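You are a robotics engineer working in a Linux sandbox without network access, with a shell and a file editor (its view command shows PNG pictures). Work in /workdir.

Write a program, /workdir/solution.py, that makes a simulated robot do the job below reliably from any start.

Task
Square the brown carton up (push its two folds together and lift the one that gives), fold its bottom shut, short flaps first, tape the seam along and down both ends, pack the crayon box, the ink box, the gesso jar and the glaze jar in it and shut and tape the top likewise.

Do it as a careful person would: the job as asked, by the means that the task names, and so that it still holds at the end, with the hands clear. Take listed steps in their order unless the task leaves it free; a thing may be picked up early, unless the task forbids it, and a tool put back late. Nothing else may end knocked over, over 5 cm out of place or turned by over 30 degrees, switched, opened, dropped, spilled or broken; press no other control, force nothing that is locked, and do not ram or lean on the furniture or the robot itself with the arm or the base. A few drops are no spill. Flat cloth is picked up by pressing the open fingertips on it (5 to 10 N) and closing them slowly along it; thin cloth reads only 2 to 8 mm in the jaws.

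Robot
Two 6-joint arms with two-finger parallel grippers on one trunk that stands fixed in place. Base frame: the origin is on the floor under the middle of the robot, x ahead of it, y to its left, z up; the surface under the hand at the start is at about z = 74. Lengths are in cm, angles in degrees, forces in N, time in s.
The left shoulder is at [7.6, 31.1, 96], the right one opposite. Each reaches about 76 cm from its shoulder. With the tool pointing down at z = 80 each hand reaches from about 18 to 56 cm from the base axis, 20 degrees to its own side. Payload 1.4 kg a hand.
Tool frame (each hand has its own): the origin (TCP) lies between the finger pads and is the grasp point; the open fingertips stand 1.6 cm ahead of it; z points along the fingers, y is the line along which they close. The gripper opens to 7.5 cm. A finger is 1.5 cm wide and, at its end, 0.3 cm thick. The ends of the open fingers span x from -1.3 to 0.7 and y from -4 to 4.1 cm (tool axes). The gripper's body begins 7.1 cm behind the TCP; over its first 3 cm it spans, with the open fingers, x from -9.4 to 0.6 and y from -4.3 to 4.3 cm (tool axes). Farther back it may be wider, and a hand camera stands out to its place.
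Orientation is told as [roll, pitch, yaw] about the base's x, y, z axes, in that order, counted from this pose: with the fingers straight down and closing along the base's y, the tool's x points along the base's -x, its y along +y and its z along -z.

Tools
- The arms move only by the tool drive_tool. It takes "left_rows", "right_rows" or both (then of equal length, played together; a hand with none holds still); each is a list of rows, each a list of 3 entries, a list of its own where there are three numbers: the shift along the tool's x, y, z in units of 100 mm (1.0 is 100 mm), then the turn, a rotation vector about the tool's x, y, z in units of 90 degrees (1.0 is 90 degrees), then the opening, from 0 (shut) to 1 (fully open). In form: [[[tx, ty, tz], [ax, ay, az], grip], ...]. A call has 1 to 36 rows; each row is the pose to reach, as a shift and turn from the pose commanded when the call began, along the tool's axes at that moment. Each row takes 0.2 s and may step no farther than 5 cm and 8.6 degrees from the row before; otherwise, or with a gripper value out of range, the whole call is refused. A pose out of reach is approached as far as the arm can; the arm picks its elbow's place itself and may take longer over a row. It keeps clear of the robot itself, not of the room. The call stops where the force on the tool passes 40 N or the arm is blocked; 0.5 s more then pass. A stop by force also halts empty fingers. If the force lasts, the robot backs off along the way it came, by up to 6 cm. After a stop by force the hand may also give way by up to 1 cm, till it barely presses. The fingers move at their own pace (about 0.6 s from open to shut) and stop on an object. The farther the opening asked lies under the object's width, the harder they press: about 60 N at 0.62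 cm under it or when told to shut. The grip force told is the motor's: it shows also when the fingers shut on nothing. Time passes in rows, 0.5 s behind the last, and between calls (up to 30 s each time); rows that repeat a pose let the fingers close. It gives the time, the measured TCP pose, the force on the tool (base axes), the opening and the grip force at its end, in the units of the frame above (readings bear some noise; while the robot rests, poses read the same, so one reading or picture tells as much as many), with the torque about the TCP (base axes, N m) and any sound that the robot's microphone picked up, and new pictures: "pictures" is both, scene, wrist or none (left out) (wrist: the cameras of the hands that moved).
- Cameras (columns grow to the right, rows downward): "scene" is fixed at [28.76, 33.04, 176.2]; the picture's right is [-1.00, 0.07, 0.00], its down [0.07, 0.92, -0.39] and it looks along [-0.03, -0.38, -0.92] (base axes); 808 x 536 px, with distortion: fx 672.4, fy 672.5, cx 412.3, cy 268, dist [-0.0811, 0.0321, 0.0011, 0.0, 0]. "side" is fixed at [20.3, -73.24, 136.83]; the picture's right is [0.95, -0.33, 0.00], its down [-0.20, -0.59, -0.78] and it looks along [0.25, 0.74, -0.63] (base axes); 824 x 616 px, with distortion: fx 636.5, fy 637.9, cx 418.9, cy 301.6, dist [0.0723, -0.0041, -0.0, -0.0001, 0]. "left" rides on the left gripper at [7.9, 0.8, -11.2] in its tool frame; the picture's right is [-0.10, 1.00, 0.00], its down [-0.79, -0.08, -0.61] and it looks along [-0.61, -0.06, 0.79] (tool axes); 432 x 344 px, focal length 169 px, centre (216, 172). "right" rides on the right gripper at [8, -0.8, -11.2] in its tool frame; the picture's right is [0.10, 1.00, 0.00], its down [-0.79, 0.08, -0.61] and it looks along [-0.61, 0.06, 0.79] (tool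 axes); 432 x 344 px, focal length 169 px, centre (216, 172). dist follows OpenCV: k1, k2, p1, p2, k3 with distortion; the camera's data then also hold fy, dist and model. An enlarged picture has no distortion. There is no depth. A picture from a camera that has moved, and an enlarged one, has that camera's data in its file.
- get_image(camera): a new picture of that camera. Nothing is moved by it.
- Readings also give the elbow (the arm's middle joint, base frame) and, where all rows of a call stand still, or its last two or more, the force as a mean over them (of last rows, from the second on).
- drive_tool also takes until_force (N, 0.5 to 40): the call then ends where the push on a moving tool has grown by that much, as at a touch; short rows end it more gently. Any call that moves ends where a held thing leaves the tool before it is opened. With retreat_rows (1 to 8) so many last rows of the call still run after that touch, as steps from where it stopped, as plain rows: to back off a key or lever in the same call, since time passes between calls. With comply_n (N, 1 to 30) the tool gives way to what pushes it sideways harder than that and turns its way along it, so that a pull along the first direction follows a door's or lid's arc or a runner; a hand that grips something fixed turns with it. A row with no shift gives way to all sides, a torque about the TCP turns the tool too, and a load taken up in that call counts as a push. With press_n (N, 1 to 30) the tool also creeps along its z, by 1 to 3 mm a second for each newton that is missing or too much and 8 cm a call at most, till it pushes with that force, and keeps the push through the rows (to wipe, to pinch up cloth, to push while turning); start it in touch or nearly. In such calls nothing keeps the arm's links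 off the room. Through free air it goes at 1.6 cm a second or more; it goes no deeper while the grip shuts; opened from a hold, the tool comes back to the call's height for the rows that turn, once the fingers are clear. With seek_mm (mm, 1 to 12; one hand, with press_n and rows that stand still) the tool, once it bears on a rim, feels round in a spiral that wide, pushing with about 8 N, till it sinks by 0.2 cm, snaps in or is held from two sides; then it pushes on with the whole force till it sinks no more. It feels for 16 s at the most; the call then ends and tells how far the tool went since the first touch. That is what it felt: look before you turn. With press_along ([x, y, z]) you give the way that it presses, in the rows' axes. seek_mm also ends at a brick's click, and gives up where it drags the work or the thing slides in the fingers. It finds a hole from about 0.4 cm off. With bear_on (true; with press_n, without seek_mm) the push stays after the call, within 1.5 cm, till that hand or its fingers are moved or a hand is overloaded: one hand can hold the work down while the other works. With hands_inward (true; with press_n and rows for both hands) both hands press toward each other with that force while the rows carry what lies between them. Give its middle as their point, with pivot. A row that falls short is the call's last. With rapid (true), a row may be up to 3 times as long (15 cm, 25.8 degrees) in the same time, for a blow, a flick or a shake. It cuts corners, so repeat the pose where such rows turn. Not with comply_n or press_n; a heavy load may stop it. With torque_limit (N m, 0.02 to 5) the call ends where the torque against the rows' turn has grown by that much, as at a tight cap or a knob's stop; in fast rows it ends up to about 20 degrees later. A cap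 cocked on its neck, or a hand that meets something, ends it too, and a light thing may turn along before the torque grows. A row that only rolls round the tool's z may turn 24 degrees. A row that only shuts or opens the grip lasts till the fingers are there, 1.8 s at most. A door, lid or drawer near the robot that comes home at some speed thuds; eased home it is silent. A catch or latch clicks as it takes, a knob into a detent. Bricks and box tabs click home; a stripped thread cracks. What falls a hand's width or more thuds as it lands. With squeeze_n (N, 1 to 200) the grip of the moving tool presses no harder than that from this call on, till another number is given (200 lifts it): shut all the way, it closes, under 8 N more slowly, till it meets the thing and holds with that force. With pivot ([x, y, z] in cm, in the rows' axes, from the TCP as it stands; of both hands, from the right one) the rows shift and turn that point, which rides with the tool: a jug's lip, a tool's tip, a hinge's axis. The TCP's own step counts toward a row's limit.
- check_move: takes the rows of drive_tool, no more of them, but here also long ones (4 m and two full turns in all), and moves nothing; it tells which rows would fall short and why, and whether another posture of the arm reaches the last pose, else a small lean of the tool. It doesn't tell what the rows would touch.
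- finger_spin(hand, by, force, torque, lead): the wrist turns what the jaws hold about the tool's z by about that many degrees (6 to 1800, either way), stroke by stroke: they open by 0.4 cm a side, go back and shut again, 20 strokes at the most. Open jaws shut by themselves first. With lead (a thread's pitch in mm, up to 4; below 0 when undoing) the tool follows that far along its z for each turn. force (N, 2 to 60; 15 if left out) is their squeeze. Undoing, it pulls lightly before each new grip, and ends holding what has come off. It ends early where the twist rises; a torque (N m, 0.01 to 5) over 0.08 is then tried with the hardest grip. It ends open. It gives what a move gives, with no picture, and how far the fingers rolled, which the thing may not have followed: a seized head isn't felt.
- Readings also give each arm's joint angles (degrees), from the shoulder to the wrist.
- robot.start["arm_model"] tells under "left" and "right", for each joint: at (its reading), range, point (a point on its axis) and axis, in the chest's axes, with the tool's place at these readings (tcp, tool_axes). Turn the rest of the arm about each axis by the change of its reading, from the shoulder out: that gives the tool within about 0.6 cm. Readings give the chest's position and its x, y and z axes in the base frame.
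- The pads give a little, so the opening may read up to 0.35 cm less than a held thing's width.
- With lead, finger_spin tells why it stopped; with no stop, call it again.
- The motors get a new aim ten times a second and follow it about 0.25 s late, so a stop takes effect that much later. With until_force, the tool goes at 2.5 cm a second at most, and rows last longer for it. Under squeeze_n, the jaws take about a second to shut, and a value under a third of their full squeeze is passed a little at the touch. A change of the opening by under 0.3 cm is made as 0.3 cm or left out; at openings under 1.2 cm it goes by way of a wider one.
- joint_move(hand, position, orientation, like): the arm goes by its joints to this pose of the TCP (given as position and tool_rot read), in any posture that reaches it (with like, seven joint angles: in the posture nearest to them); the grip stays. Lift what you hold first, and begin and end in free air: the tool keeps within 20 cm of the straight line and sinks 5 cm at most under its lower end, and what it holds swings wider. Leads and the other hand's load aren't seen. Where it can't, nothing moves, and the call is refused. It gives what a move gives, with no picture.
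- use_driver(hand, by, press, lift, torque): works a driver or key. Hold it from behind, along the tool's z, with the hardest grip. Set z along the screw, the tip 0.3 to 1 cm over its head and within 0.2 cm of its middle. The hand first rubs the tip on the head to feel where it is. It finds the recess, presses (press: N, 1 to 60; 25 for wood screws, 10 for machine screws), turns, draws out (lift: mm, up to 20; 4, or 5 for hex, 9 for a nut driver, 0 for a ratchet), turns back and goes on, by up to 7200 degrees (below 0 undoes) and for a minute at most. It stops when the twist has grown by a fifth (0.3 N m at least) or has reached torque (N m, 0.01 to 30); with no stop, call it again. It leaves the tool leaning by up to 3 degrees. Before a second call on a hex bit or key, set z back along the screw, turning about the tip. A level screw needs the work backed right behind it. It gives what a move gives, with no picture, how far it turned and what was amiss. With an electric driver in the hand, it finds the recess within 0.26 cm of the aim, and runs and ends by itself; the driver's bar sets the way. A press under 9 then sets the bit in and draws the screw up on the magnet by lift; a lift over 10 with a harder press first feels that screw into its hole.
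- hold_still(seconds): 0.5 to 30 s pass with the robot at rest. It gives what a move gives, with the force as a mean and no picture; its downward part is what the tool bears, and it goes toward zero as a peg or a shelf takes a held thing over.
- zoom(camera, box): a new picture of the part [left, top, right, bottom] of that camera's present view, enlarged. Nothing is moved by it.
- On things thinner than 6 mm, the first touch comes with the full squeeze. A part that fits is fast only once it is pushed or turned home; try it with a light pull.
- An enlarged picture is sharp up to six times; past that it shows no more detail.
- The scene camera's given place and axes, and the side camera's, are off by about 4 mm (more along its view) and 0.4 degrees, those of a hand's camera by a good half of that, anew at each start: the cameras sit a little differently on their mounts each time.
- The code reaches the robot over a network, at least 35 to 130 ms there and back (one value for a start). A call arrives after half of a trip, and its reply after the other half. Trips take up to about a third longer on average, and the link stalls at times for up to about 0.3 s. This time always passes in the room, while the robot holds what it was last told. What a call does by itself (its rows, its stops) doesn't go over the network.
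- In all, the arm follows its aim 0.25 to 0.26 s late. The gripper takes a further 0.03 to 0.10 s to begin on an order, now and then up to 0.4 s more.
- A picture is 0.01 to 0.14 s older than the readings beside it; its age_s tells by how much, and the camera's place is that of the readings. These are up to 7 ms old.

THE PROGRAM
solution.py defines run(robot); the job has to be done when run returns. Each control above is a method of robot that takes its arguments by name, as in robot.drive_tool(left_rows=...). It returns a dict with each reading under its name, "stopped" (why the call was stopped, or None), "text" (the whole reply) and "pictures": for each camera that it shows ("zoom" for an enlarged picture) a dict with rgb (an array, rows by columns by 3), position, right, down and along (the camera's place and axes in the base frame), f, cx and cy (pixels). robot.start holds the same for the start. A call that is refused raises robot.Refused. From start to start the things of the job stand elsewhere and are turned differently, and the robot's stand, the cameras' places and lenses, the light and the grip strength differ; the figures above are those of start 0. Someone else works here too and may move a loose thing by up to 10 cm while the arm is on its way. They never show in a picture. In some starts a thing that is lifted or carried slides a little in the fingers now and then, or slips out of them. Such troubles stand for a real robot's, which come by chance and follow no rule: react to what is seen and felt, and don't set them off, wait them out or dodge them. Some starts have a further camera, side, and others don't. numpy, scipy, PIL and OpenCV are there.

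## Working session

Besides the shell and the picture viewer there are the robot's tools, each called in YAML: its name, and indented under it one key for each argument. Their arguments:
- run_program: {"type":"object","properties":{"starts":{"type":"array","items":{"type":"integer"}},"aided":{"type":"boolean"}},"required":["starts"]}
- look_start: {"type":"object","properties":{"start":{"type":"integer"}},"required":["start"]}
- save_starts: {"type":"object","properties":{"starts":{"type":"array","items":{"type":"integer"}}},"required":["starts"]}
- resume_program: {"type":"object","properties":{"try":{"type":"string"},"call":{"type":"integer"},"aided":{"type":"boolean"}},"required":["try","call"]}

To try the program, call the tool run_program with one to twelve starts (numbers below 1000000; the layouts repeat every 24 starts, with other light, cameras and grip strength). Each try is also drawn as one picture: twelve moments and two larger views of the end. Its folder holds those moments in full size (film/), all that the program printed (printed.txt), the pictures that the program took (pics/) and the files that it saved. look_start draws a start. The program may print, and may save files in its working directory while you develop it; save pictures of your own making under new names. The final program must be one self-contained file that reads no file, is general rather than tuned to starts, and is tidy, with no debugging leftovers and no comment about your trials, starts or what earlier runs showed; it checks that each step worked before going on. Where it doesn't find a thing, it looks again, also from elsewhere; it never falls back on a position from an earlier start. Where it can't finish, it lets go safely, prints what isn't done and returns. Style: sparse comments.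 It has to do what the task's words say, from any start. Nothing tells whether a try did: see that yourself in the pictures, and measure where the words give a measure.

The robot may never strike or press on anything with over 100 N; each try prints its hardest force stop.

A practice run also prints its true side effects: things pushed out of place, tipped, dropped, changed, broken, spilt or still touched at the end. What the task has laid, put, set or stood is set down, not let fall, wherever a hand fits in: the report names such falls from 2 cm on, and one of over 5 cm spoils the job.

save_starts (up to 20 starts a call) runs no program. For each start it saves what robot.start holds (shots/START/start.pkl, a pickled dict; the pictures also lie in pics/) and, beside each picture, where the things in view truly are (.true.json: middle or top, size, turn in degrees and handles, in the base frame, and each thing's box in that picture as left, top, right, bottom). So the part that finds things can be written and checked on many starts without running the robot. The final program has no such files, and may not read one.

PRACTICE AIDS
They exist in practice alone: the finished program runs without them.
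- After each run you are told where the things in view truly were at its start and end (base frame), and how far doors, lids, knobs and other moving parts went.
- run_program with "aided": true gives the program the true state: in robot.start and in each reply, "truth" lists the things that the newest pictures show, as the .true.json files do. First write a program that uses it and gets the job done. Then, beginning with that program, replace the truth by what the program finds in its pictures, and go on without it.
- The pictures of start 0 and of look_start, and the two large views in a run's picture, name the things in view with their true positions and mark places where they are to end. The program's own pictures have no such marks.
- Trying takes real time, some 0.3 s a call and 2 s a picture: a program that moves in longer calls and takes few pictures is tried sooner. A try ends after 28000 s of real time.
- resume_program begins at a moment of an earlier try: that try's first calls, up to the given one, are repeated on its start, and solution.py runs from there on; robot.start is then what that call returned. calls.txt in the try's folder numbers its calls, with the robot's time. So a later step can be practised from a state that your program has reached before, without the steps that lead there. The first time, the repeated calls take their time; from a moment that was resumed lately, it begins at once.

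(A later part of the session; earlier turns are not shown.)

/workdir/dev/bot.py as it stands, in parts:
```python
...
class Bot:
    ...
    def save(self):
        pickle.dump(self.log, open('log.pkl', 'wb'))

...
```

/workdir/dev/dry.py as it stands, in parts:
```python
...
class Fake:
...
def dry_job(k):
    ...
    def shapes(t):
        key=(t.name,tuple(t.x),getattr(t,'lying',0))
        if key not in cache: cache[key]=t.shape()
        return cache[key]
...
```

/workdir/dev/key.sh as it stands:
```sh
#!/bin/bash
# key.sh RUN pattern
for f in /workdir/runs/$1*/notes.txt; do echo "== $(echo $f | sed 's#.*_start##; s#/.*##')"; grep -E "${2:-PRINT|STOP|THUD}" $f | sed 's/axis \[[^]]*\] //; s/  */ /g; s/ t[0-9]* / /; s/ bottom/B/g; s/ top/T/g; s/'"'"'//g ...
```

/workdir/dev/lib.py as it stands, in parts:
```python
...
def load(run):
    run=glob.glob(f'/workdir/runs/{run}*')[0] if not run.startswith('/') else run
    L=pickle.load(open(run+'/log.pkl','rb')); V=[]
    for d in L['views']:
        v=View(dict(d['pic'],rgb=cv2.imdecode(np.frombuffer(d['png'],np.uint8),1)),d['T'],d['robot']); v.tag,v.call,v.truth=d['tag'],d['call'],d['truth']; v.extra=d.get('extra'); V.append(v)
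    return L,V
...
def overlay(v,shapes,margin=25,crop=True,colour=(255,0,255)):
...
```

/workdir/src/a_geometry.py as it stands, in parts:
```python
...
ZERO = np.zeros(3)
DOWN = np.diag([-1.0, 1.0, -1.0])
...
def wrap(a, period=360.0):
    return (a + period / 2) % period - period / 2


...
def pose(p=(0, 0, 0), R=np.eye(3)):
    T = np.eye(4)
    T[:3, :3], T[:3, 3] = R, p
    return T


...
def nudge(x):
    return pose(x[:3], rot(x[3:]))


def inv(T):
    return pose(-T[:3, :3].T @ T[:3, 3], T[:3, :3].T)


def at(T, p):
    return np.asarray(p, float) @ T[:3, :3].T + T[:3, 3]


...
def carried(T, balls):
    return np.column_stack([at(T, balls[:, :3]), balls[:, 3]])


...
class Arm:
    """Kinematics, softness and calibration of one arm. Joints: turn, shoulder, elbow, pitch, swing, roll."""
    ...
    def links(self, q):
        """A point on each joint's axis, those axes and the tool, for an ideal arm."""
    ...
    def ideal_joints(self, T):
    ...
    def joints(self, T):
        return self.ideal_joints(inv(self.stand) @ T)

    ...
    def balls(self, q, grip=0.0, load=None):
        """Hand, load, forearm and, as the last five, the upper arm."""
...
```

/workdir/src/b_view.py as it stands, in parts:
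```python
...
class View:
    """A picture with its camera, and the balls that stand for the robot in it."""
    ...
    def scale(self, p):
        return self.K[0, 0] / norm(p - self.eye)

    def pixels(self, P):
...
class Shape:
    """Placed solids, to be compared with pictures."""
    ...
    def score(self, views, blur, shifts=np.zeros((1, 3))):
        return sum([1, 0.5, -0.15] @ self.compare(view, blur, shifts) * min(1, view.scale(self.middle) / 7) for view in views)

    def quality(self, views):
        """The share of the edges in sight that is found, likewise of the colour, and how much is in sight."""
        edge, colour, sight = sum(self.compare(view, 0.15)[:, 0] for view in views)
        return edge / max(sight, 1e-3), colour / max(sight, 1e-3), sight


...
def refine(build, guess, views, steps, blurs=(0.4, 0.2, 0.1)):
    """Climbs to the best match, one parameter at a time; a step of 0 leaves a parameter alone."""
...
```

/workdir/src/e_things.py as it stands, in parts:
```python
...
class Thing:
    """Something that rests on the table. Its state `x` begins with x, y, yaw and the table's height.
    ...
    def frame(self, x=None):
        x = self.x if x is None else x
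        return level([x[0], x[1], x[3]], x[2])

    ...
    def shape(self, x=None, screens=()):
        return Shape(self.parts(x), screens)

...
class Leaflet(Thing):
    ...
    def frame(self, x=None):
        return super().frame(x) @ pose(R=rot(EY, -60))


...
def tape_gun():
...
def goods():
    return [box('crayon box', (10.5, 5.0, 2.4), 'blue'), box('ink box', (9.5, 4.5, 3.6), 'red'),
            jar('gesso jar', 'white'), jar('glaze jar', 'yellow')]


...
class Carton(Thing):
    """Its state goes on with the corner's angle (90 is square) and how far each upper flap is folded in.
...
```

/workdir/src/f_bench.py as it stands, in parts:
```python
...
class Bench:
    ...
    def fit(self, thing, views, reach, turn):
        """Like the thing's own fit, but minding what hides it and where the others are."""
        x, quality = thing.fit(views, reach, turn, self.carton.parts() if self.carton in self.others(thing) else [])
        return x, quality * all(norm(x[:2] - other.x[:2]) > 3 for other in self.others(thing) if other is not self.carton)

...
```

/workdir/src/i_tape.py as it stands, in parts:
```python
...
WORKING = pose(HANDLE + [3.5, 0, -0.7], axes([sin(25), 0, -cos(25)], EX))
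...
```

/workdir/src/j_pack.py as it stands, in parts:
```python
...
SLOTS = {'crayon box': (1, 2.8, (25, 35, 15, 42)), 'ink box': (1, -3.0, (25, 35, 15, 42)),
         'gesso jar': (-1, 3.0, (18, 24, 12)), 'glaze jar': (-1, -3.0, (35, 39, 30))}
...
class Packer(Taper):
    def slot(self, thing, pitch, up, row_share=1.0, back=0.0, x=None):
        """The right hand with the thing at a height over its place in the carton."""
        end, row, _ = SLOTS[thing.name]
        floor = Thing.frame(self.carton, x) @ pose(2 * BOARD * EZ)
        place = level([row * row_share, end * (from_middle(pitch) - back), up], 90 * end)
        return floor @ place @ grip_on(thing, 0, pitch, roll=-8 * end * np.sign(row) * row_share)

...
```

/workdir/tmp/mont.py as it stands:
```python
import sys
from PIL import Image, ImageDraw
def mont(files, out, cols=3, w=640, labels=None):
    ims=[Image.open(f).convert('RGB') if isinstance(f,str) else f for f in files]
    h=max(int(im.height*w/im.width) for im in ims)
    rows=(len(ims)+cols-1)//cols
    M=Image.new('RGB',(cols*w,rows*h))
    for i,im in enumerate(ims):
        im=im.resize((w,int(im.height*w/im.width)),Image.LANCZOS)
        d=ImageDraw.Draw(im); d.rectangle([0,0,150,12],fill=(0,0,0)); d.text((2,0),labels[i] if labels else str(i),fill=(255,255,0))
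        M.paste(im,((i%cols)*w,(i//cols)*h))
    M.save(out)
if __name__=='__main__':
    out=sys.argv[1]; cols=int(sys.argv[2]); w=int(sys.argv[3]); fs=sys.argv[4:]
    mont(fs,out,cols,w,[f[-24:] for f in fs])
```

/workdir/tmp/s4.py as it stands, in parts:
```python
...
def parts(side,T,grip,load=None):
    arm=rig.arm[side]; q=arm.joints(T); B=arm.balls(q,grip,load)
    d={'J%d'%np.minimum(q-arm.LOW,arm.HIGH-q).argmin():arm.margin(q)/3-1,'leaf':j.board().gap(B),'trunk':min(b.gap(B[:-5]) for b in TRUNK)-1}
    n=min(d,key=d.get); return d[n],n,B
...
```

```bash
cd /workdir; cat > tmp/g1.py <<'EOF'
exec(open('/workdir/dev/lib.py').read())
import zlib
def gauges(run):
    L,V=load(run); notes=open(glob.glob(f'/workdir/runs/{run}*')[0]+'/notes.txt').read().split('\n')
    for n in notes:
        if '. gauge' in n:
            call=int(n.split()[0][1:]); views=[v for v in V if call-2<=v.call<=call]
            s=pickle.loads(zlib.decompress(L['marks'][1][1]))[3]['rig'][3]
            r=[v for v in views if v.tag=='right'][0]
            T=r.T@inv(s['arm']['right'][3]['mount'])@inv(s['mount']['right'])
            c=Carton(); m=[m for m in L['marks']['seen'] if m[0]<=call and m[1]=='carton'][-1]; c.x,c.lying,c.lower=m[2].copy(),m[3],m[4]
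            yield call,views,T,c
if __name__=='__main__':
  gun=tape_gun()
  for call,views,T,c in gauges('056_start37'):
    if call!=549: continue
    place = lambda x: T @ nudge([0, 0, 0, 0, x[6], 0]) @ inv(WORKING) @ nudge(x[:6])
    build = lambda x: Shape([(solid, place(x)) for solid in gun.solids], c.parts())
    res=[]
    for dx,dz,a in product((-3,-1.5,0,1.5,3),(-1.5,0,1.5),(-15,0,15)):
        x=refine(build,[dx,0,dz,0,0,0,a],views,[1,1,1,3,3,3,4],(0.8,0.4))
        res.append((build(x).score(views,0.4)[0],x))
    res.sort(key=lambda e:-e[0])
    for s,x in res[:4]:
        x=refine(build,x,views,[1,1,1,3,3,3,4]); print(s,x,np.array(build(x).quality(views)))
    x=refine(build,res[0][1],views,[1,1,1,3,3,3,4])
    W=Image.new('RGB',(480*3,720))
    for i,v in enumerate(views):
        W.paste(overlay(v,[build(np.zeros(7))]).resize((480,360)),(480*i,0)); W.paste(overlay(v,[build(x)]).resize((480,360)),(480*i,360))
    W.save('/workdir/tmp/ov.png')
EOF
python3 tmp/g1.py; python3 - <<'EOF'
import pickle
L=pickle.load(open('/workdir/runs/056_start37/log.pkl','rb'))['log']
for r in L:
    if 534<=r['call']<=552 and 'right_grip_width' in r: print(r['call'],r['name'],r['right_grip_width'],r['right_position'],r.get('heard'))
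EOF
```

```text
0.7178536105698552 [-0.1  -0.35 -2.35 -4.2  -4.05  0.3  -9.  ] [0.47 0.16 1.14]
0.7166283720168661 [-0.1  -0.35 -2.5  -4.5  -4.5   1.8  -8.2 ] [0.48 0.16 1.14]
0.7146344773223825 [ -0.    -0.3   -2.2   -4.35  -6.     1.35 -10.2 ] [0.49 0.17 1.07]
0.7136237920910606 [-0.1  -0.35 -2.5  -4.5  -4.5   1.8  -8.2 ] [0.48 0.16 1.14]
534 drive_tool 5.17 [55.24, -37.85, 98.63] None
535 drive_tool 5.17 [36.91, -49.3, 83.56] None
538 drive_tool 5.17 [38.34, -47.81, 78.62] None
539 drive_tool 5.17 [38.41, -47.85, 76.0] None
540 drive_tool 2.17 [38.46, -47.84, 76.01] None
541 drive_tool 2.17 [39.04, -47.34, 78.65] None
542 drive_tool 2.17 [38.85, -47.52, 84.29] None
543 drive_tool 2.17 [38.88, -47.57, 84.35] None
544 drive_tool 2.17 [57.16, -30.5, 98.64] None
550 drive_tool 2.17 [38.72, -47.59, 84.23] None
551 drive_tool 2.17 [39.07, -47.43, 78.79] None
552 drive_tool 2.17 [39.75, -46.74, 78.24] None
```

View /workdir/tmp/ov.png

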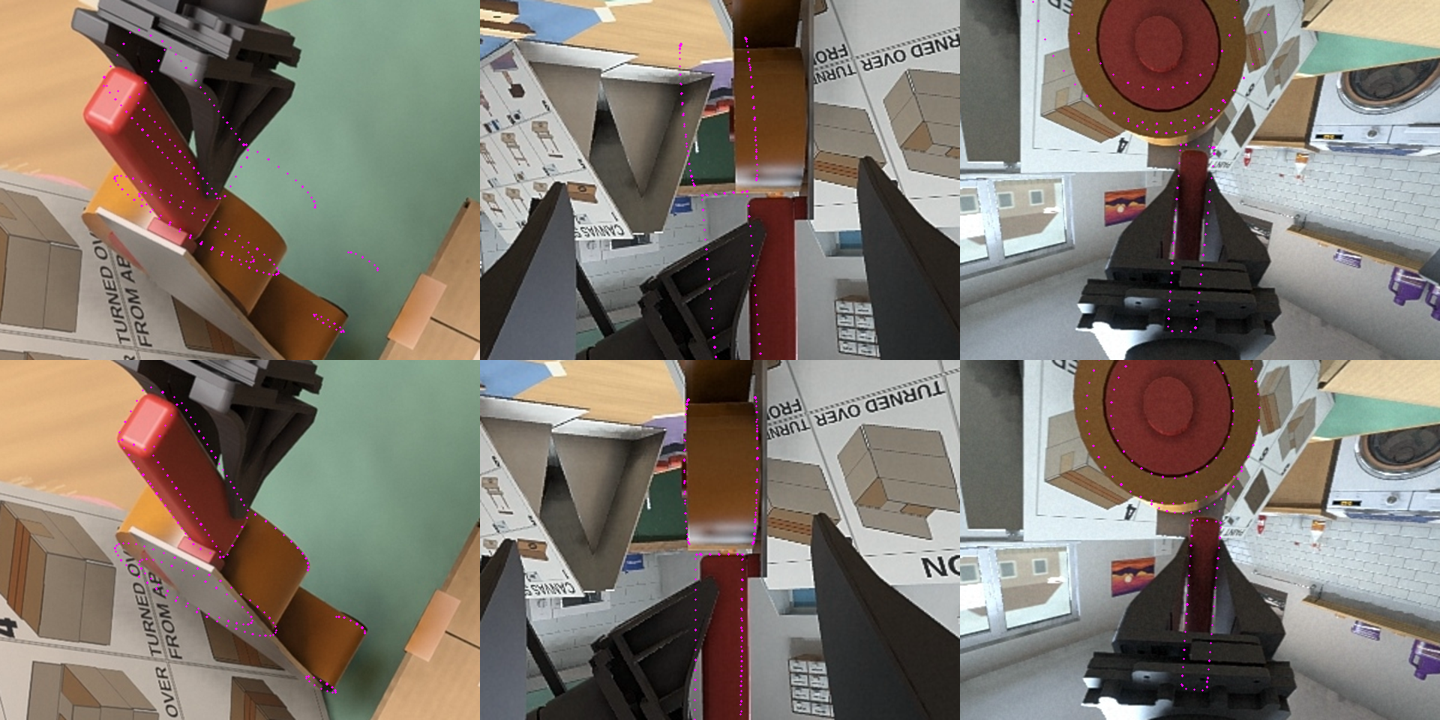

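```bash
cd /workdir; python3 - <<'EOF'
import glob,re
for f in sorted(glob.glob('/workdir/runs/05[56]*/notes.txt')):
    N=open(f).read(); out=[]
    for m in re.finditer(r'hold \[([^\]]*)\].*?set \[([^\]]*)\].*?set \[([^\]]*)\]',N.replace('\n',' ').replace('probe','')):
        pass
    vals=[(k,[float(x) for x in v.split()]) for k,v in re.findall(r'\. (hold|set) \[([^\]]*)\]',N)]
    s=''
    for k,v in vals:
        if k=='hold': s+=(' | h%.2f'%v[2] if abs(v[0])<3 else ' a%.2f'%v[2])
        else: s+=' top%.2f'%(v[1]-1.5) if v[1]>0 else ' y%.2f'%(abs(v[0])-12.5)
    print(f.split('/')[3][-2:],re.search(r'table ([\d.]+)',N).group(1),s)
EOF
for s in 46 47; do awk '/== 10/,/== 11/' runs/056_start$s/notes.txt | grep -v 'poor fit\|down' | sed 's/axis \[[^]]*\] //; s/  */ /g; s/{.*//' | cut -c1-150; done; dev/key.sh 056 'inside' | tr '\n' ' ' | sed 's/#[0-9]* . inside//g; s/==/\n/g'
```

```text
27 73.65  | h0.09 y0.85 top-0.23 a-0.08 y0.01
29 73.95  | h0.03 y0.83 top-0.23 a0.06 y0.18 | h-0.25 y1.31 top-0.52 a-0.16 y-0.29
36 74.25  | h-0.11 y0.66 top-0.23 a0.09 y0.33 | h-0.25 y0.62 top-0.50 a-0.13 y0.39
37 73.90  | h-0.16 y0.75 top-0.42 a-0.02 y0.05 | h-0.36 y0.83 top-0.69 a-0.40 y0.00
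38 73.55  | h-0.11 y0.61 top-0.30 a0.13 y0.04 | h-0.29 y0.32 top-0.48 a-0.20 y0.21
39 73.70  | h-0.09 y0.32 top-0.25 a0.08 y0.39
40 73.60  | h0.15 y1.10 top-0.45 a-0.11 y-0.29
41 73.85  | h0.06 y0.57 top-0.30 a0.04 y0.05
43 73.95  | h-0.20 y0.38 top-0.35 a-0.18 y0.09
44 73.55  | h0.29 y0.39 top0.02 a0.22 | h0.30 y0.55 top-0.10 a0.24 | h0.25 y0.23 top-0.05 a0.26
45 73.90 
46 73.95  | h0.02 y0.73 top-0.37 a-0.07 y0.03 | h-0.27 y0.61 top-0.66 a-0.08 y0.47
47 73.65  | h-0.18 y0.38 top-0.35 a-0.17 y0.14 | h-0.37 y0.99 top-0.64 a-0.29 y-0.27
66 73.95  | h-0.05 y0.75 top-0.75 a0.10 y-0.08 | h-0.23 y0.50 top-0.84 a-0.25 y0.14
#253 t629 == 10 pack the crayon box
#254 t629 see crayon box [63.7 19.15 84.5 73.95] q 0.90 1 true [64.6 18.9 75.2] 84.00 0
#258 t641 see crayon box [63.4 19.3 84.5 73.95] q 0.58 2 true [64.6 18.9 75.2] 84.00 0
#273 t674 see crayon box [ 45.15 -0.7 -172.5 73.95] q 0.65 2 true [46. -0.8 75.2] -173.00 0
#273 t674 PRINT Trying again: the crayon box is out of reach.
#275 t674 see crayon box [ 45.15 -0.7 -172.5 73.95] q 0.66 2 true [46. -0.8 75.2] -173.00 0
#280 t689 see crayon box [ 45.15 -0.55 -172.5 73.95] q 0.70 2 true [46. -0.8 75.2] -173.00 0
#295 t720 see crayon box [ 41.4 2.75 -154.5 73.95] q 0.77 2 true [42.2 2.7 75.2] -155.00 0
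#304 t734 see carton [ 44.35 -20.4 15. 73.95 90.6 0. 0. 0. 0. ] q 0.50 2 true [ 44.95 -20.5 79.2 ] age 0 corner 89.70 yaw -75.00 tilt 90 
#317 t759 . inside crayon box 46.75
#317 t759 == 11 pack the ink box
#272 t674 == 10 pack the crayon box
#273 t674 see crayon box [51.1 8.3 63.5 73.65] q 0.74 1 true [50.9 8.1 75.2] 63.00 0
#277 t690 see crayon box [47.75 2.85 59. 73.65] q 0.51 2 true [47.7 2.5 75.2] 63.00 0
#277 t690 PRINT Trying again: the crayon box is out of reach.
#281 t693 see crayon box [46.8 1.05 58. 73.65] q 0.46 2 true [46.9 1. 75.2] 63.00 0
#285 t705 see crayon box [47.6 1.3 65. 73.65] q 0.49 2 true [46.9 1. 75.2] 63.00 0
#300 t740 see crayon box [ 48.5 3.25 -151.5 73.65] q 0.72 2 true [48.2 3.1 75.2] -151.00 0
#308 t753 see carton [ 42.2 -20.7 10.6 73.65 90.2 0. 0. 0. 0. ] q 0.52 2 true [ 41.95 -20.9 79.2 ] age 1 corner 89.90 yaw -79.00 tilt 90 
#321 t779 . inside crayon box 49.25
#321 t779 == 11 pack the ink box

 36  crayon box 46.50  ink box 43.25  gesso jar 36.50  glaze jar 5.50 
 37  crayon box 49.50  ink box 43.25  gesso jar 129.00  glaze jar 10.75 
 38  crayon box 47.25  ink box 45.00  gesso jar 33.00  glaze jar 15.00 
 39  crayon box 51.75  ink box 43.50  gesso jar 40.00  glaze jar 14.00 
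 40  crayon box 47.50  ink box 42.25  gesso jar 36.50  glaze jar 19.50 
 41  crayon box 49.25  ink box 37.25  gesso jar 32.25  glaze jar 3.75 
 43  crayon box 47.75  ink box 39.00  gesso jar 29.00  glaze jar 21.50 
 44 
 45 
 46  crayon box 46.75  ink box 44.00  gesso jar 30.00  glaze jar 20.75 
 47  crayon box 49.25  ink box 44.25  gesso jar 34.75  glaze jar 16.50 
 66  crayon box 48.00  ink box 41.50  gesso jar 31.50  glaze jar 10.50 
```

```bash
cd /workdir; cat > tmp/in1.py <<'EOF'
exec(open('/workdir/dev/lib.py').read())
ims=[]
for run in sys.argv[1:]:
    L,V=load(run); notes=open(glob.glob(f'/workdir/runs/{run}*')[0]+'/notes.txt').read().split('\n'); out=[]
    for n in notes:
        if '. inside' in n:
            call=int(n.split()[0][1:]); v=[v for v in V if v.call==call][0]
            c=Carton(); m=[m for m in L['marks']['seen'] if m[0]<=call and m[1]=='carton'][-1]; c.x,c.lying,c.lower=m[2].copy(),m[3],m[4]
            q=[]; shapes=[]
            for ways in goods():
                t=ways[0]; t.x=c.x[:4]+[0,0,0,0.5]; t.x[2]+=90
                x,quality=t.fit([v],9,20,c.parts()); e,col,s=t.shape(x,c.parts()).quality([v]); q.append('%.2f/%+.2f'%(quality,col)); 
                if quality>0.3: shapes.append(t.shape(x,c.parts()))
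            out.append(n.split()[4][:3]+' '+' '.join(q))
    print(run[-2:],*out,sep='\n   '); ims.append(overlay(v,shapes,60).resize((400,300)))
W=Image.new('RGB',(1600,300*((len(ims)+3)//4)))
for i,im in enumerate(ims): W.paste(im,(400*(i%4),300*(i//4)))
W.save('/workdir/tmp/ov.png')
EOF
python3 tmp/in1.py 056_start36 056_start37 056_start38 056_start39 056_start41 056_start43 056_start47 056_start66
```

```text
36
   cra 0.73/+0.66 0.25/-0.83 0.08/-0.70 0.08/-0.70
   ink 0.83/+0.39 0.86/+0.54 0.20/-0.44 0.20/-0.58
   ges 0.79/+0.35 0.88/+0.55 0.82/+0.71 0.60/-0.86
   gla 0.82/+0.69 0.82/+0.78 0.81/+0.16 0.86/-0.07
37
   cra 0.73/+0.69 0.31/-0.83 0.13/-0.71 0.13/-0.71
   ink 0.72/+0.69 0.74/+0.58 0.14/-0.49 0.17/-0.65
   ges 0.72/+0.67 0.73/+0.56 0.86/+0.47 0.63/-0.94
   gla 0.72/+0.69 0.75/+0.51 0.86/+0.67 0.85/-0.13
38
   cra 0.73/+0.66 0.34/-0.84 0.12/-0.71 0.12/-0.71
   ink 0.72/+0.66 0.76/+0.59 0.05/-0.56 0.15/-0.62
   ges 0.72/+0.66 0.74/+0.57 0.88/+0.64 0.64/-0.97
   gla 0.73/+0.70 0.74/+0.57 0.87/+0.63 0.89/+0.31
39
   cra 0.72/+0.69 0.30/-0.81 0.14/-0.71 0.14/-0.71
   ink 0.73/+0.69 0.73/+0.51 0.13/-0.62 0.06/-0.58
   ges 0.73/+0.67 0.72/+0.51 0.88/+0.97 0.64/-0.97
   gla 0.73/+0.69 0.74/+0.51 0.86/+0.94 0.89/+0.05
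41
   cra 0.73/+0.66 0.30/-0.79 0.09/-0.71 0.09/-0.71
   ink 0.82/+0.62 0.82/+0.82 0.19/-0.71 0.16/-0.86
   ges 0.74/+0.71 0.74/+0.48 0.89/+0.83 0.64/-1.00
   gla 0.81/+0.62 0.80/+0.82 0.84/-0.09 0.89/+0.05
43
   cra 0.72/+0.70 0.23/-0.82 0.10/-0.70 0.10/-0.70
   ink 0.81/+0.73 0.39/+1.10 0.13/-1.00 0.15/-0.90
   ges 0.70/+0.67 0.44/+0.53 0.88/+0.67 0.64/-0.94
   gla 0.80/+0.73 0.41/+1.13 0.82/+0.35 0.88/+0.62
47
   cra 0.74/+0.65 0.27/-0.79 0.14/-0.70 0.14/-0.70
   ink 0.73/+0.69 0.75/+0.55 0.12/-0.50 0.15/-0.63
   ges 0.73/+0.70 0.75/+0.53 0.88/+0.21 0.64/-0.94
   gla 0.72/+0.69 0.75/+0.53 0.87/+0.60 0.89/+0.43
66
   cra 0.71/+0.68 0.30/-0.83 0.16/-0.71 0.16/-0.71
   ink 0.75/+0.70 0.75/+0.58 0.13/-0.58 0.14/-0.63
   ges 0.75/+0.66 0.76/+0.58 0.87/+0.37 0.63/-0.97
   gla 0.74/+0.67 0.75/+0.58 0.85/-0.00 0.88/+0.05
```

View /workdir/tmp/ov.png

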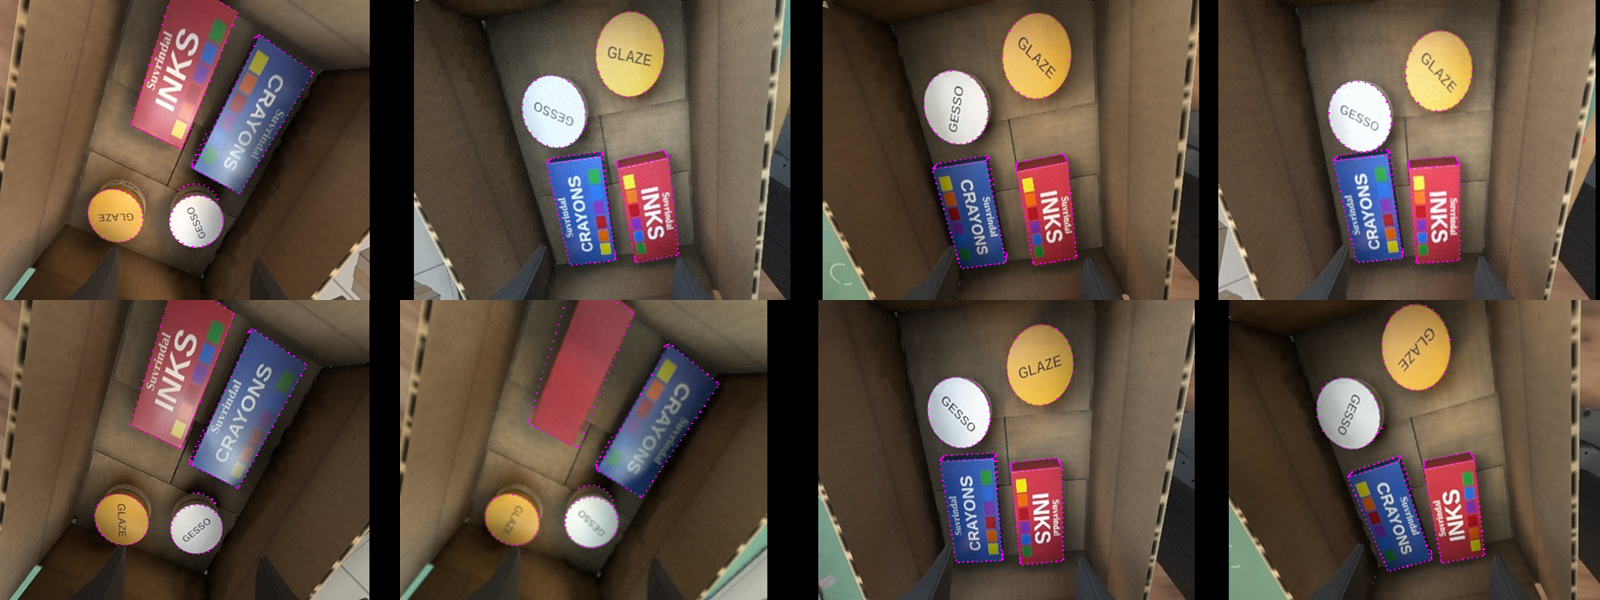

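```bash
cd /workdir; awk '/== 11/,/== 12/' runs/056_start43/notes.txt | grep -v 'poor fit' | sed 's/axis \[[^]]*\] //; s/  */ /g; s/{.*//' | cut -c1-150;  awk '/== 11/,/== 12/' runs/056_start66/notes.txt | grep -v 'poor fit' | sed 's/axis \[[^]]*\] //; s/  */ /g; s/{.*//' | cut -c1-190; cat runs/056_start43/printed.txt | tail -12 | cut -c1-600
```

```text
#281 t687 == 11 pack the ink box
#283 t687 see ink box [ 59.9 -0.2 -171. 73.95] q 0.58 2 true [60.3 -0.8 75.8] -171.00 0
#287 t693 see ink box [ 59.9 -0.6 -172. 73.95] q 0.53 2 true [60.3 -0.8 75.8] -171.00 0
#294 t708 see carton [ 41.15 -20.25 10.15 73.95 91. 0. 0. 0. 0. ] q 0.53 1 true [ 41.3 -20.85 79.2 ] age 0 corner 89.80 yaw -80.00 tilt 90 
#295 t711 . down (17.3, 0, 1.5) [ 0.02 0.1 -0.06] 0.03 4.44
#296 t713 . down (15.8, 0) [-0. 0.1 -0.02] 0.02 4.44
#297 t715 . down (11.8, 0.2) [ 0.11 0.01 -0.01] -0.06 4.44
#298 t717 . down (8, 0.4) [ 0.06 0.11 -0.12] 0.06 4.44
#299 t719 . down (4.5, 1) [ 0.04 0.07 -0.03] 0.01 4.44
#300 t721 . down (2, 1) [-0.49 -1.17 -0.76] 0.78 4.44
#301 t722 . down (0.2, 1) [-1.3 -1.67 -1.46] 1.78 4.44
#307 t736 . inside ink box 39.00
#307 t736 == 12 pack the gesso jar
#303 t733 == 11 pack the ink box
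#305 t733 see ink box [ 62.75 19.95 -23.5 73.95] q 0.72 2 true [63.2 20. 75.8] 157.00 0
#309 t743 see ink box [ 62.8 20.15 -23.5 73.95] q 0.55 2 true [63.2 20. 75.8] 157.00 0
#313 t751 PRINT Trying again: the fingers missed the ink box.
#317 t753 see ink box [ 70.8 18.95 -23.5 73.95] q 0.64 2 true [71.3 19. 75.8] 156.00 0
#321 t756 see ink box [ 70.85 19.35 -26. 73.95] q 0.40 2 true [71.3 19. 75.8] 156.00 0
#328 t769 STOP stopped in row 10 (left hand): the held thing left the tool; the commanded pose is now the measured one
#328 t769 PRINT Trying again: a move was cut short: stopped in row 10 (left hand): the held thing left the tool; the commanded pose is now the measured one.
#336 t780 . fallen [(array([53.33, -0.19, 4.5 , 73.95]), 0.6331844950970024), (array([53.33, 0.26, 4.5 , 73.95]), 0.3885168352079486)]
#339 t780 see ink box [53.33 -0.29 4.5 73.95] q 0.68 3 true [53.8 -0.3 75.8] -176.00 0
#343 t789 see ink box [53.33 -0.29 4. 73.95] q 0.68 2 true [53.8 -0.3 75.8] -176.00 0
#359 t822 see ink box [47. 2.65 7.5 73.95] q 0.68 2 true [47.4 2.8 75.8] -173.00 0
#368 t838 see carton [ 44.1 -18.9 19.85 73.95 90. 0. 0. 0. 0. ] q 0.39 2 true [ 44.35 -18.9 79.2 ] age 1 corner 89.80 yaw -70.00 tilt 90 
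#369 t844 . down (17.3, 0, 1.5) [0.01 0.05 0.03] -0.04 4.46
#370 t845 . down (15.8, 0) [-0.02 -0.02 -0.01] 0.01 4.46
#371 t847 . down (11.8, 0.2) [-0.01 0.05 -0.03] 0.03 4.46
#372 t849 . down (8, 0.4) [-0. 0.06 -0.04] 0.05 4.46
#373 t851 . down (4.5, 1) [ 0.04 0.06 -0.05] 0.05 4.46
#374 t853 . down (2, 1) [-0.09 -0.03 -0.09] 0.11 4.46
#375 t855 . down (0.2, 1) [-0.19 -1.33 -0.73] 0.57 4.46
#381 t866 . inside ink box 41.50
#381 t866 == 12 pack the gesso jar
FAILED 16 Trouble('it did not work in several tries')
```

```bash
cd /workdir; python3 - <<'EOF'
import glob,re
for f in sorted(glob.glob('/workdir/runs/05[56]*/notes.txt')):
    N=open(f).read(); s=''
    for blk in re.split(r'== 1[0-3] pack the ',N)[1:]:
        rows=re.findall(r'down \(([\d.]+), [^)]*\) \[([^\]]*)\] (\S+)',blk)
        s+=' | '+blk[:3]+' '+' '.join('(%s)'%','.join('%.1f'%float(x) for x in v.split()) for h,v,l in rows[-2:])
    if s: print(f.split('/')[3][-2:],s)
EOF
cat > tmp/in2.py <<'EOF'
exec(open('/workdir/dev/lib.py').read())
import zlib
for run in sorted(glob.glob('/workdir/runs/056*')):
    L,V=load(run); notes=open(run+'/notes.txt').read().split('\n'); out=[]
    for n in notes:
        if '. inside' in n:
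            call=int(n.split()[0][1:]); v=[v for v in V if v.call==call][0]
            c=Carton(); m=[m for m in L['marks']['seen'] if m[0]<=call and m[1]=='carton'][-1]; c.x,c.lying,c.lower=m[2].copy(),m[3],m[4]
            t=[w[0] for w in goods() if w[0].name[:3]==n.split()[4][:3]][0]; t.x=c.x[:4]+[0,0,0,0.5]; t.x[2]+=90
            x,q=t.fit([v],9,20,c.parts()); p=at(inv(Thing.frame(c)),t.frame(x)[:3,3])
            out.append('%s %.1f %.1f %s'%(t.name[:3],p[0],p[1],'%.0f'%wrap(x[2]-c.x[2]-90,180) if t.spin else ''))
    print(run[-2:],*out,sep=' | ')
EOF
python3 tmp/in2.py
```

```text
27  | cra 
29  | cra (-0.1,-0.2,-0.1) (-0.3,-0.1,-0.3) | ink (-0.1,-0.1,-0.1) (-0.4,-1.4,-0.7) | ges (-0.0,0.1,-0.0) (-0.1,0.1,-0.1) | gla (-0.1,-0.0,-0.1) (-0.8,0.0,-0.8)
36  | cra (-0.1,-0.2,-0.1) (-0.2,-0.2,-0.2) | ink (-0.1,-0.1,-0.1) (-0.4,-1.4,-0.5) | ges (-0.0,0.1,-0.1) (0.0,0.2,-0.1) | gla (-0.1,0.0,-0.1) (-0.1,0.0,-0.3)
37  | cra (-0.1,-0.1,-0.1) (-0.1,-0.1,-0.2) | ink (-0.1,-0.0,-0.1) (-0.1,0.1,-0.1) | ges (-0.0,0.1,-0.1) (-0.1,0.1,-0.1) | gla (-0.1,0.0,-0.2) (-0.1,-0.1,-0.2)
38  | cra (-0.2,-0.1,-0.1) (-0.1,-0.1,-0.1) | ink (-0.1,0.1,-0.0) (-0.5,-2.0,-0.9) | ges (-0.1,0.1,-0.1) (-0.1,0.1,-0.1) | gla (-0.2,-0.0,-0.2) (-0.1,0.0,-0.2)
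39  | cra (-0.2,-0.2,-0.2) (-0.6,-1.6,-0.4) | ink (-0.1,-0.1,-0.2) (-0.4,-1.2,-0.8) | ges (-0.0,0.2,-0.1) (-0.0,0.2,-0.2) | gla (-0.2,0.1,-0.2) (-0.2,0.1,-0.2)
40  | cra (-0.1,-0.1,-0.0) (-0.1,0.1,-0.1) | ink (-0.1,0.1,-0.1) (-0.2,0.1,-0.2) | ges (-0.0,0.1,-0.0) (-0.0,0.1,-0.1) | gla (-0.1,-0.0,-0.1) (-0.1,-0.0,-0.0)
41  | cra (-0.1,0.1,-0.1) (-0.3,-0.0,-0.2) | ink (-0.0,-0.0,-0.2) (-0.4,-1.1,-0.7) | ges (0.1,-0.1,0.1) (0.1,-0.1,0.0) | gla (-0.1,-0.1,-0.1) (-0.0,0.1,-0.2)
43  | cra (-0.1,-0.0,-0.0) (-0.9,-0.3,-0.8) | ink (-0.5,-1.2,-0.8) (-1.3,-1.7,-1.5) | ges (-0.0,0.0,-0.0) (0.0,0.0,-0.1) | gla (-0.1,-0.1,-0.1) (-0.1,-0.1,-0.1)
46  | cra (-0.2,-0.1,-0.2) (-0.1,-0.0,-0.1) | ink (-0.1,-0.0,-0.1) (-0.4,-2.0,-0.9) | ges (-0.1,0.1,-0.1) (-0.1,0.1,-0.2) | gla (-0.1,0.0,-0.1) (-0.1,-0.0,-0.1)
47  | cra (-0.1,-0.0,-0.0) (-0.2,-0.1,-0.2) | ink (-0.0,-0.0,-0.1) (-0.4,-1.3,-0.7) | ges (-0.2,0.1,-0.1) (-0.1,0.1,-0.1) | gla (-0.1,0.1,-0.1) (-0.1,-0.0,-0.2)
66  | cra (-0.1,-0.0,-0.1) (-0.1,-0.1,-0.1) | ink (-0.1,-0.0,-0.1) (-0.2,-1.3,-0.7) | ges (-0.1,0.1,-0.2) (-0.1,0.1,-0.2) | gla (-0.2,0.5,-0.3) (-0.9,2.7,-1.1)
36 | cra 3.1 5.3 -3 | ink -2.4 6.1 0 | ges 3.5 -3.8  | gla -3.3 -6.6 
37 | cra 3.0 5.2 -3 | ink -3.2 5.7 2 | ges 3.2 -4.2  | gla -3.3 -6.8 
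38 | cra 3.2 5.1 -4 | ink -2.2 5.7 0 | ges 3.3 -4.6  | gla -3.0 -6.7 
39 | cra 3.6 5.0 0 | ink -2.3 5.6 0 | ges 3.3 -3.7  | gla -2.8 -6.2 
40 | cra 2.9 5.3 -2 | ink -3.1 5.8 4 | ges 3.3 -4.0  | gla -3.1 -6.6 
41 | cra 2.9 5.3 -4 | ink -2.6 5.9 1 | ges 3.0 -4.9  | gla -3.0 -7.1 
43 | cra 3.1 5.2 -4 | ink -2.9 5.8 2 | ges 3.3 -4.0  | gla -3.4 -7.2 
44
45
46 | cra 3.0 5.2 -3 | ink -2.2 5.7 0 | ges 3.4 -4.8  | gla -3.1 -6.7 
47 | cra 3.1 5.3 -3 | ink -2.2 5.8 0 | ges 3.5 -4.0  | gla -3.0 -6.5 
66 | cra 3.0 5.1 -4 | ink -2.3 5.6 -3 | ges 3.4 -5.0  | gla -1.9 -7.5 
```

```bash
cd /workdir; cat > tmp/in3.py <<'EOF'
import sys; a=sys.argv[1:]; sys.argv=['x']
exec(open('/workdir/dev/dry.py').read().split("if __name__")[0])
j=dry_job(19); c=j.carton; c.lying=False; c.x[:]=41,-20,10,74,90,0,0,0,0; c.lower=np.full(4,90.)
F=inv(Thing.frame(c)); arm=j.rig.arm['right']
corners=np.array([(x,y,z) for x in (-9.4,0.6) for y in (-4.3,4.3) for z in (-7.1,-10.1)])
for t in j.loose:
    T=j.slot(t,SLOTS[t.name][2][0],0.2); print(t.name,'tcp',at(F@T,ZERO),'q',arm.joints(T).round())
    print(at(F@T,corners).round(1).tolist())
    B=carried(F,arm.balls(arm.joints(T),t.width/7.5)); print('wrist',B[20:30].round(1).tolist())
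EOF
python3 tmp/in3.py; ls runs/056_start46/pics | head -3;  grep -n "^29[0-9]\|^33[0-9]" runs/056_start46/calls.txt | cut -c1-200 | head -5
```

```text
crayon box tcp [2.72 4.68 3.16] q [ 18.  34. 112.  22.  67. -77.]
[[6.0, 10.0, 14.0], [5.6, 8.7, 16.7], [-2.5, 10.5, 13.0], [-2.9, 9.2, 15.7], [6.0, 0.9, 9.8], [5.6, -0.3, 12.5], [-2.5, 1.4, 8.7], [-2.9, 0.2, 11.4]]
wrist [[1.0, 3.6, 15.8, 3.2], [0.4, 1.7, 19.9, 3.8], [1.0, -8.0, 10.3, 2.4], [0.9, -5.4, 12.9, 1.2], [0.8, -2.5, 15.1, 1.2], [0.4, 1.7, 20.0, 4.2], [-0.4, 1.6, 23.6, 4.2], [-1.2, 1.5, 27.2, 4.2], [-4.9, 0.9, 30.5, 4.2], [-8.6, 0.3, 33.9, 4.2]]
ink box tcp [-2.92  4.68  3.81] q [ 19.  35. 108.  42.  64. -84.]
[[2.3, 10.5, 13.6], [2.7, 9.2, 16.3], [-6.2, 10.0, 14.7], [-5.8, 8.7, 17.4], [2.3, 1.4, 9.4], [2.7, 0.2, 12.1], [-6.2, 0.9, 10.5], [-5.8, -0.3, 13.2]]
wrist [[-1.2, 3.6, 16.4, 3.2], [-0.6, 1.7, 20.6, 3.8], [-1.2, -8.0, 11.0, 2.4], [-1.1, -5.4, 13.5, 1.2], [-1.0, -2.5, 15.7, 1.2], [-0.6, 1.7, 20.6, 4.2], [-0.3, 1.7, 24.3, 4.2], [0.0, 1.8, 28.0, 4.2], [-3.9, 1.2, 31.1, 4.2], [-7.8, 0.6, 34.3, 4.2]]
gesso jar tcp [ 2.92 -3.68  4.27] q [ 12.  32. 110.  30. 108.  89.]
[[-2.3, -10.6, 13.3], [-2.7, -9.7, 16.1], [6.2, -10.3, 14.4], [5.8, -9.3, 17.3], [-2.3, -1.1, 10.2], [-2.7, -0.2, 13.0], [6.2, -0.8, 11.3], [5.8, 0.2, 14.2]]
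wrist [[1.2, -4.2, 16.9, 3.2], [0.6, -2.8, 21.3, 3.8], [1.2, 8.1, 12.9, 2.4], [1.1, 5.1, 15.2, 1.2], [1.0, 2.0, 17.0, 1.2], [0.6, -2.8, 21.3, 4.2], [0.1, -2.8, 25.0, 4.2], [-0.4, -2.8, 28.6, 4.2], [-4.4, -2.9, 31.8, 4.2], [-8.3, -3.0, 34.9, 4.2]]
glaze jar tcp [-2.92 -6.11  4.11] q [ 16.  37. 106.  51. 123. 102.]
[[-6.2, -9.4, 15.8], [-5.8, -7.7, 18.2], [2.3, -10.1, 14.8], [2.7, -8.4, 17.2], [-6.2, -1.2, 10.0], [-5.8, 0.5, 12.5], [2.3, -1.9, 9.0], [2.7, -0.2, 11.5]]
wrist [[-1.2, -2.9, 16.4, 3.2], [-0.6, -0.3, 20.1, 3.8], [-1.2, 7.7, 9.0, 2.4], [-1.1, 5.5, 12.0, 1.2], [-1.0, 3.1, 14.6, 1.2], [-0.6, -0.3, 20.1, 4.2], [0.3, -0.2, 23.7, 4.2], [1.1, -0.1, 27.3, 4.2], [-2.8, -0.5, 30.5, 4.2], [-6.7, -0.9, 33.6, 4.2]]
000_left.json
000_left.png
000_right.json
290:290 706.4 s drive_tool
291:291 708.2 s drive_tool
292:292 713.0 s drive_tool
293:293 719.9 s drive_tool
294:294 719.9 s zoom
```

```bash
cd /workdir; python3 - <<'EOF'
import pickle,re,numpy as np
np.set_printoptions(suppress=True,precision=1,linewidth=200)
for s in (37,40,46,38,36):
    L=pickle.load(open(f'runs/056_start{s}/log.pkl','rb'))['log']; N=open(f'runs/056_start{s}/notes.txt').read()
    blk=N.split('== 11 pack')[1].split('== 12')[0]; call=int(re.findall(r'#(\d+) t\d+\s+\. down \(0.2',blk)[-1])
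    print(s)
    for r in L:
        if call-1<=r['call']<=call+2: print('  ',r['call'],np.array(r['right_joint angles']),np.array(r['right_position']),np.array(r['right_contact_force']),r['right_torque'],r['right_grip_width'])
EOF
```

```text
37
   338 [ 18.2  35.3   0.  101.2  52.6  65.9 -90.9] [ 38.1 -16.5  79.8] [-0.6 -1.   0.4] [0.09, 0.01, -0.03] 4.46
   339 [ 18.3  37.4   0.  102.5  49.2  65.9 -90.9] [ 38.  -16.5  78. ] [-0.6 -0.7 -0.2] [0.01, 0.0, 0.0] 4.46
   340 [ 18.2  37.4   0.  102.5  49.2  66.  -90.9] [ 38.  -16.5  78. ] [-0.2  0.2 -0.6] [-0.03, 0.01, 0.02] 4.46
   341 [ 18.3  37.4   0.  102.6  49.2  66.  -90.7] [ 38.  -16.5  78. ] [ 0.6 -0.7  0.1] [0.03, 0.02, -0.01] 5.56
40
   334 [ 21.6  36.3   0.   98.9  46.7  61.9 -85.3] [ 39.9 -12.3  80.1] [-0.7  0.  -0.3] [0.01, 0.02, -0.08] 4.46
   335 [ 21.6  38.2   0.  100.   43.6  61.9 -85.3] [ 39.9 -12.3  78.3] [-0.3 -0.5 -0.2] [0.1, 0.03, -0.03] 4.46
   336 [ 21.6  38.1   0.  100.2  43.4  61.9 -85.3] [ 39.8 -12.3  78.4] [ 0.6  0.2 -0.7] [0.02, 0.02, -0.04] 4.46
   337 [ 21.7  38.1   0.  100.4  43.3  61.9 -85.2] [ 39.8 -12.3  78.3] [ 1.5 -0.4 -0.2] [0.06, 0.07, -0.07] 5.57
46
   353 [ 16.8  36.    0.   99.1  48.9  64.8 -89.7] [ 40.8 -16.2  80. ] [ 0.1  0.7 -0.8] [0.0, -0.03, 0.0] 4.46
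   354 [ 16.8  37.5   0.   99.8  42.4  64.8 -89.8] [ 42.6 -15.7  78.7] [-0.6  0.1  2.2] [0.06, -0.15, 0.03] 4.46
   355 [ 16.8  37.4   0.   99.6  41.8  64.9 -89.7] [ 43.  -15.6  78.8] [-1.3 -0.6  0.3] [-0.02, -0.03, -0.02] 4.46
   356 [ 16.7  37.4   0.   99.6  41.8  64.8 -89.7] [ 43.1 -15.7  78.8] [-1.5  0.2 -0.3] [0.03, -0.06, -0.01] 5.65
38
   341 [ 17.1  39.7   0.   94.1  53.1  66.  -89.1] [ 41.3 -16.3  79.5] [ 0.8 -0.9 -0.5] [0.02, 0.03, -0.01] 4.45
   342 [ 17.1  41.2   0.   94.3  47.   66.  -89. ] [ 43.1 -15.7  78.2] [ 0.6 -1.2  2.1] [0.1, -0.2, 0.0] 4.45
   343 [ 17.2  41.4   0.   93.6  46.6  66.2 -88.7] [ 43.6 -15.5  78.4] [-1.2 -1.1 -1.1] [0.06, -0.03, 0.03] 4.45
   344 [ 17.2  41.3   0.   93.7  46.4  66.1 -88.7] [ 43.7 -15.5  78.3] [-0.8 -1.2  1. ] [0.05, -0.05, 0.0] 5.57
36
   325 [ 17.3  27.4   0.  113.2  40.4  62.7 -85.3] [ 36.9 -16.5  80.1] [ 0.2  0.2 -1.1] [0.07, 0.01, -0.05] 4.45
   326 [ 17.3  29.3   0.  114.2  34.7  62.8 -85.2] [ 38.  -16.1  78.7] [-2.3 -1.2  3.3] [0.14, -0.21, -0.02] 4.45
   327 [ 17.3  29.3   0.  113.7  34.7  62.8 -84.9] [ 38.4 -16.1  78.8] [-1.7 -1.2 -0.8] [0.07, -0.03, -0.01] 4.45
   328 [ 17.3  29.2   0.  113.9  34.4  62.9 -85.1] [ 38.4 -16.   78.8] [ 1.3 -0.8  0.4] [0.13, -0.03, -0.07] 5.57
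```

```bash
cd /workdir; cat > tmp/w1.py <<'EOF'
exec(open('/workdir/dev/lib.py').read())
ims=[]
for k,cam,side in ((0,'side','right'),(0,'side','left'),(0,'scene','right'),(0,'left','right'),(2,'side','right'),(3,'side','right')):
    S=pickle.load(open(f'/workdir/shots/{k}/start.pkl','rb'))
    if cam not in S['pictures']: continue
    v=View(S['pictures'][cam]); arm=Arm(side)
    R=Rotation.from_euler('xyz',S[side+'_tool_rot'],degrees=True).as_matrix(); q=arm.ideal_joints(pose(S[side+'_position'],R@DOWN))
    P,A,T=arm.links(q); B=arm.balls(q,1.0); c=v.pixels(P[4]); h=17*v.scale(P[4]); k_=500/(2*h)
    im=Image.fromarray(v.rgb).transform((500,500),Image.EXTENT,(c[0]-h,c[1]-h,c[0]+h,c[1]+h),Image.BICUBIC); d=ImageDraw.Draw(im)
    f=lambda p:(v.pixels(p)+0.5-c+h)*k_
    for b in B[20:30]: u=f(b[:3]); r=b[3]*v.scale(b[:3])*k_; d.ellipse([*(u-r),*(u+r)],outline=(255,0,255))
    out=A[4]*arm.sign
    for t in (-8,-4,0,4,8): u=f(P[4]+t*out); d.ellipse([*(u-2),*(u+2)],fill=(0,255,0)); d.text(tuple(u+3),str(t),fill=(0,255,0))
    ims.append(im); print(out)
W=Image.new('RGB',(1500,500*((len(ims)+2)//3)))
for i,im in enumerate(ims): W.paste(im,(500*(i%3),500*(i//3)))
W.save('/workdir/tmp/ov.png')
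EOF
python3 tmp/w1.py
```

```text
[-0.84 -0.54 -0.  ]
[-0.82 -0.57 -0.01]
[-0.84 -0.54 -0.  ]
[-0.84 -0.54 -0.  ]
[-0.94 -0.35  0.  ]
[-0.81 -0.58 -0.01]
```

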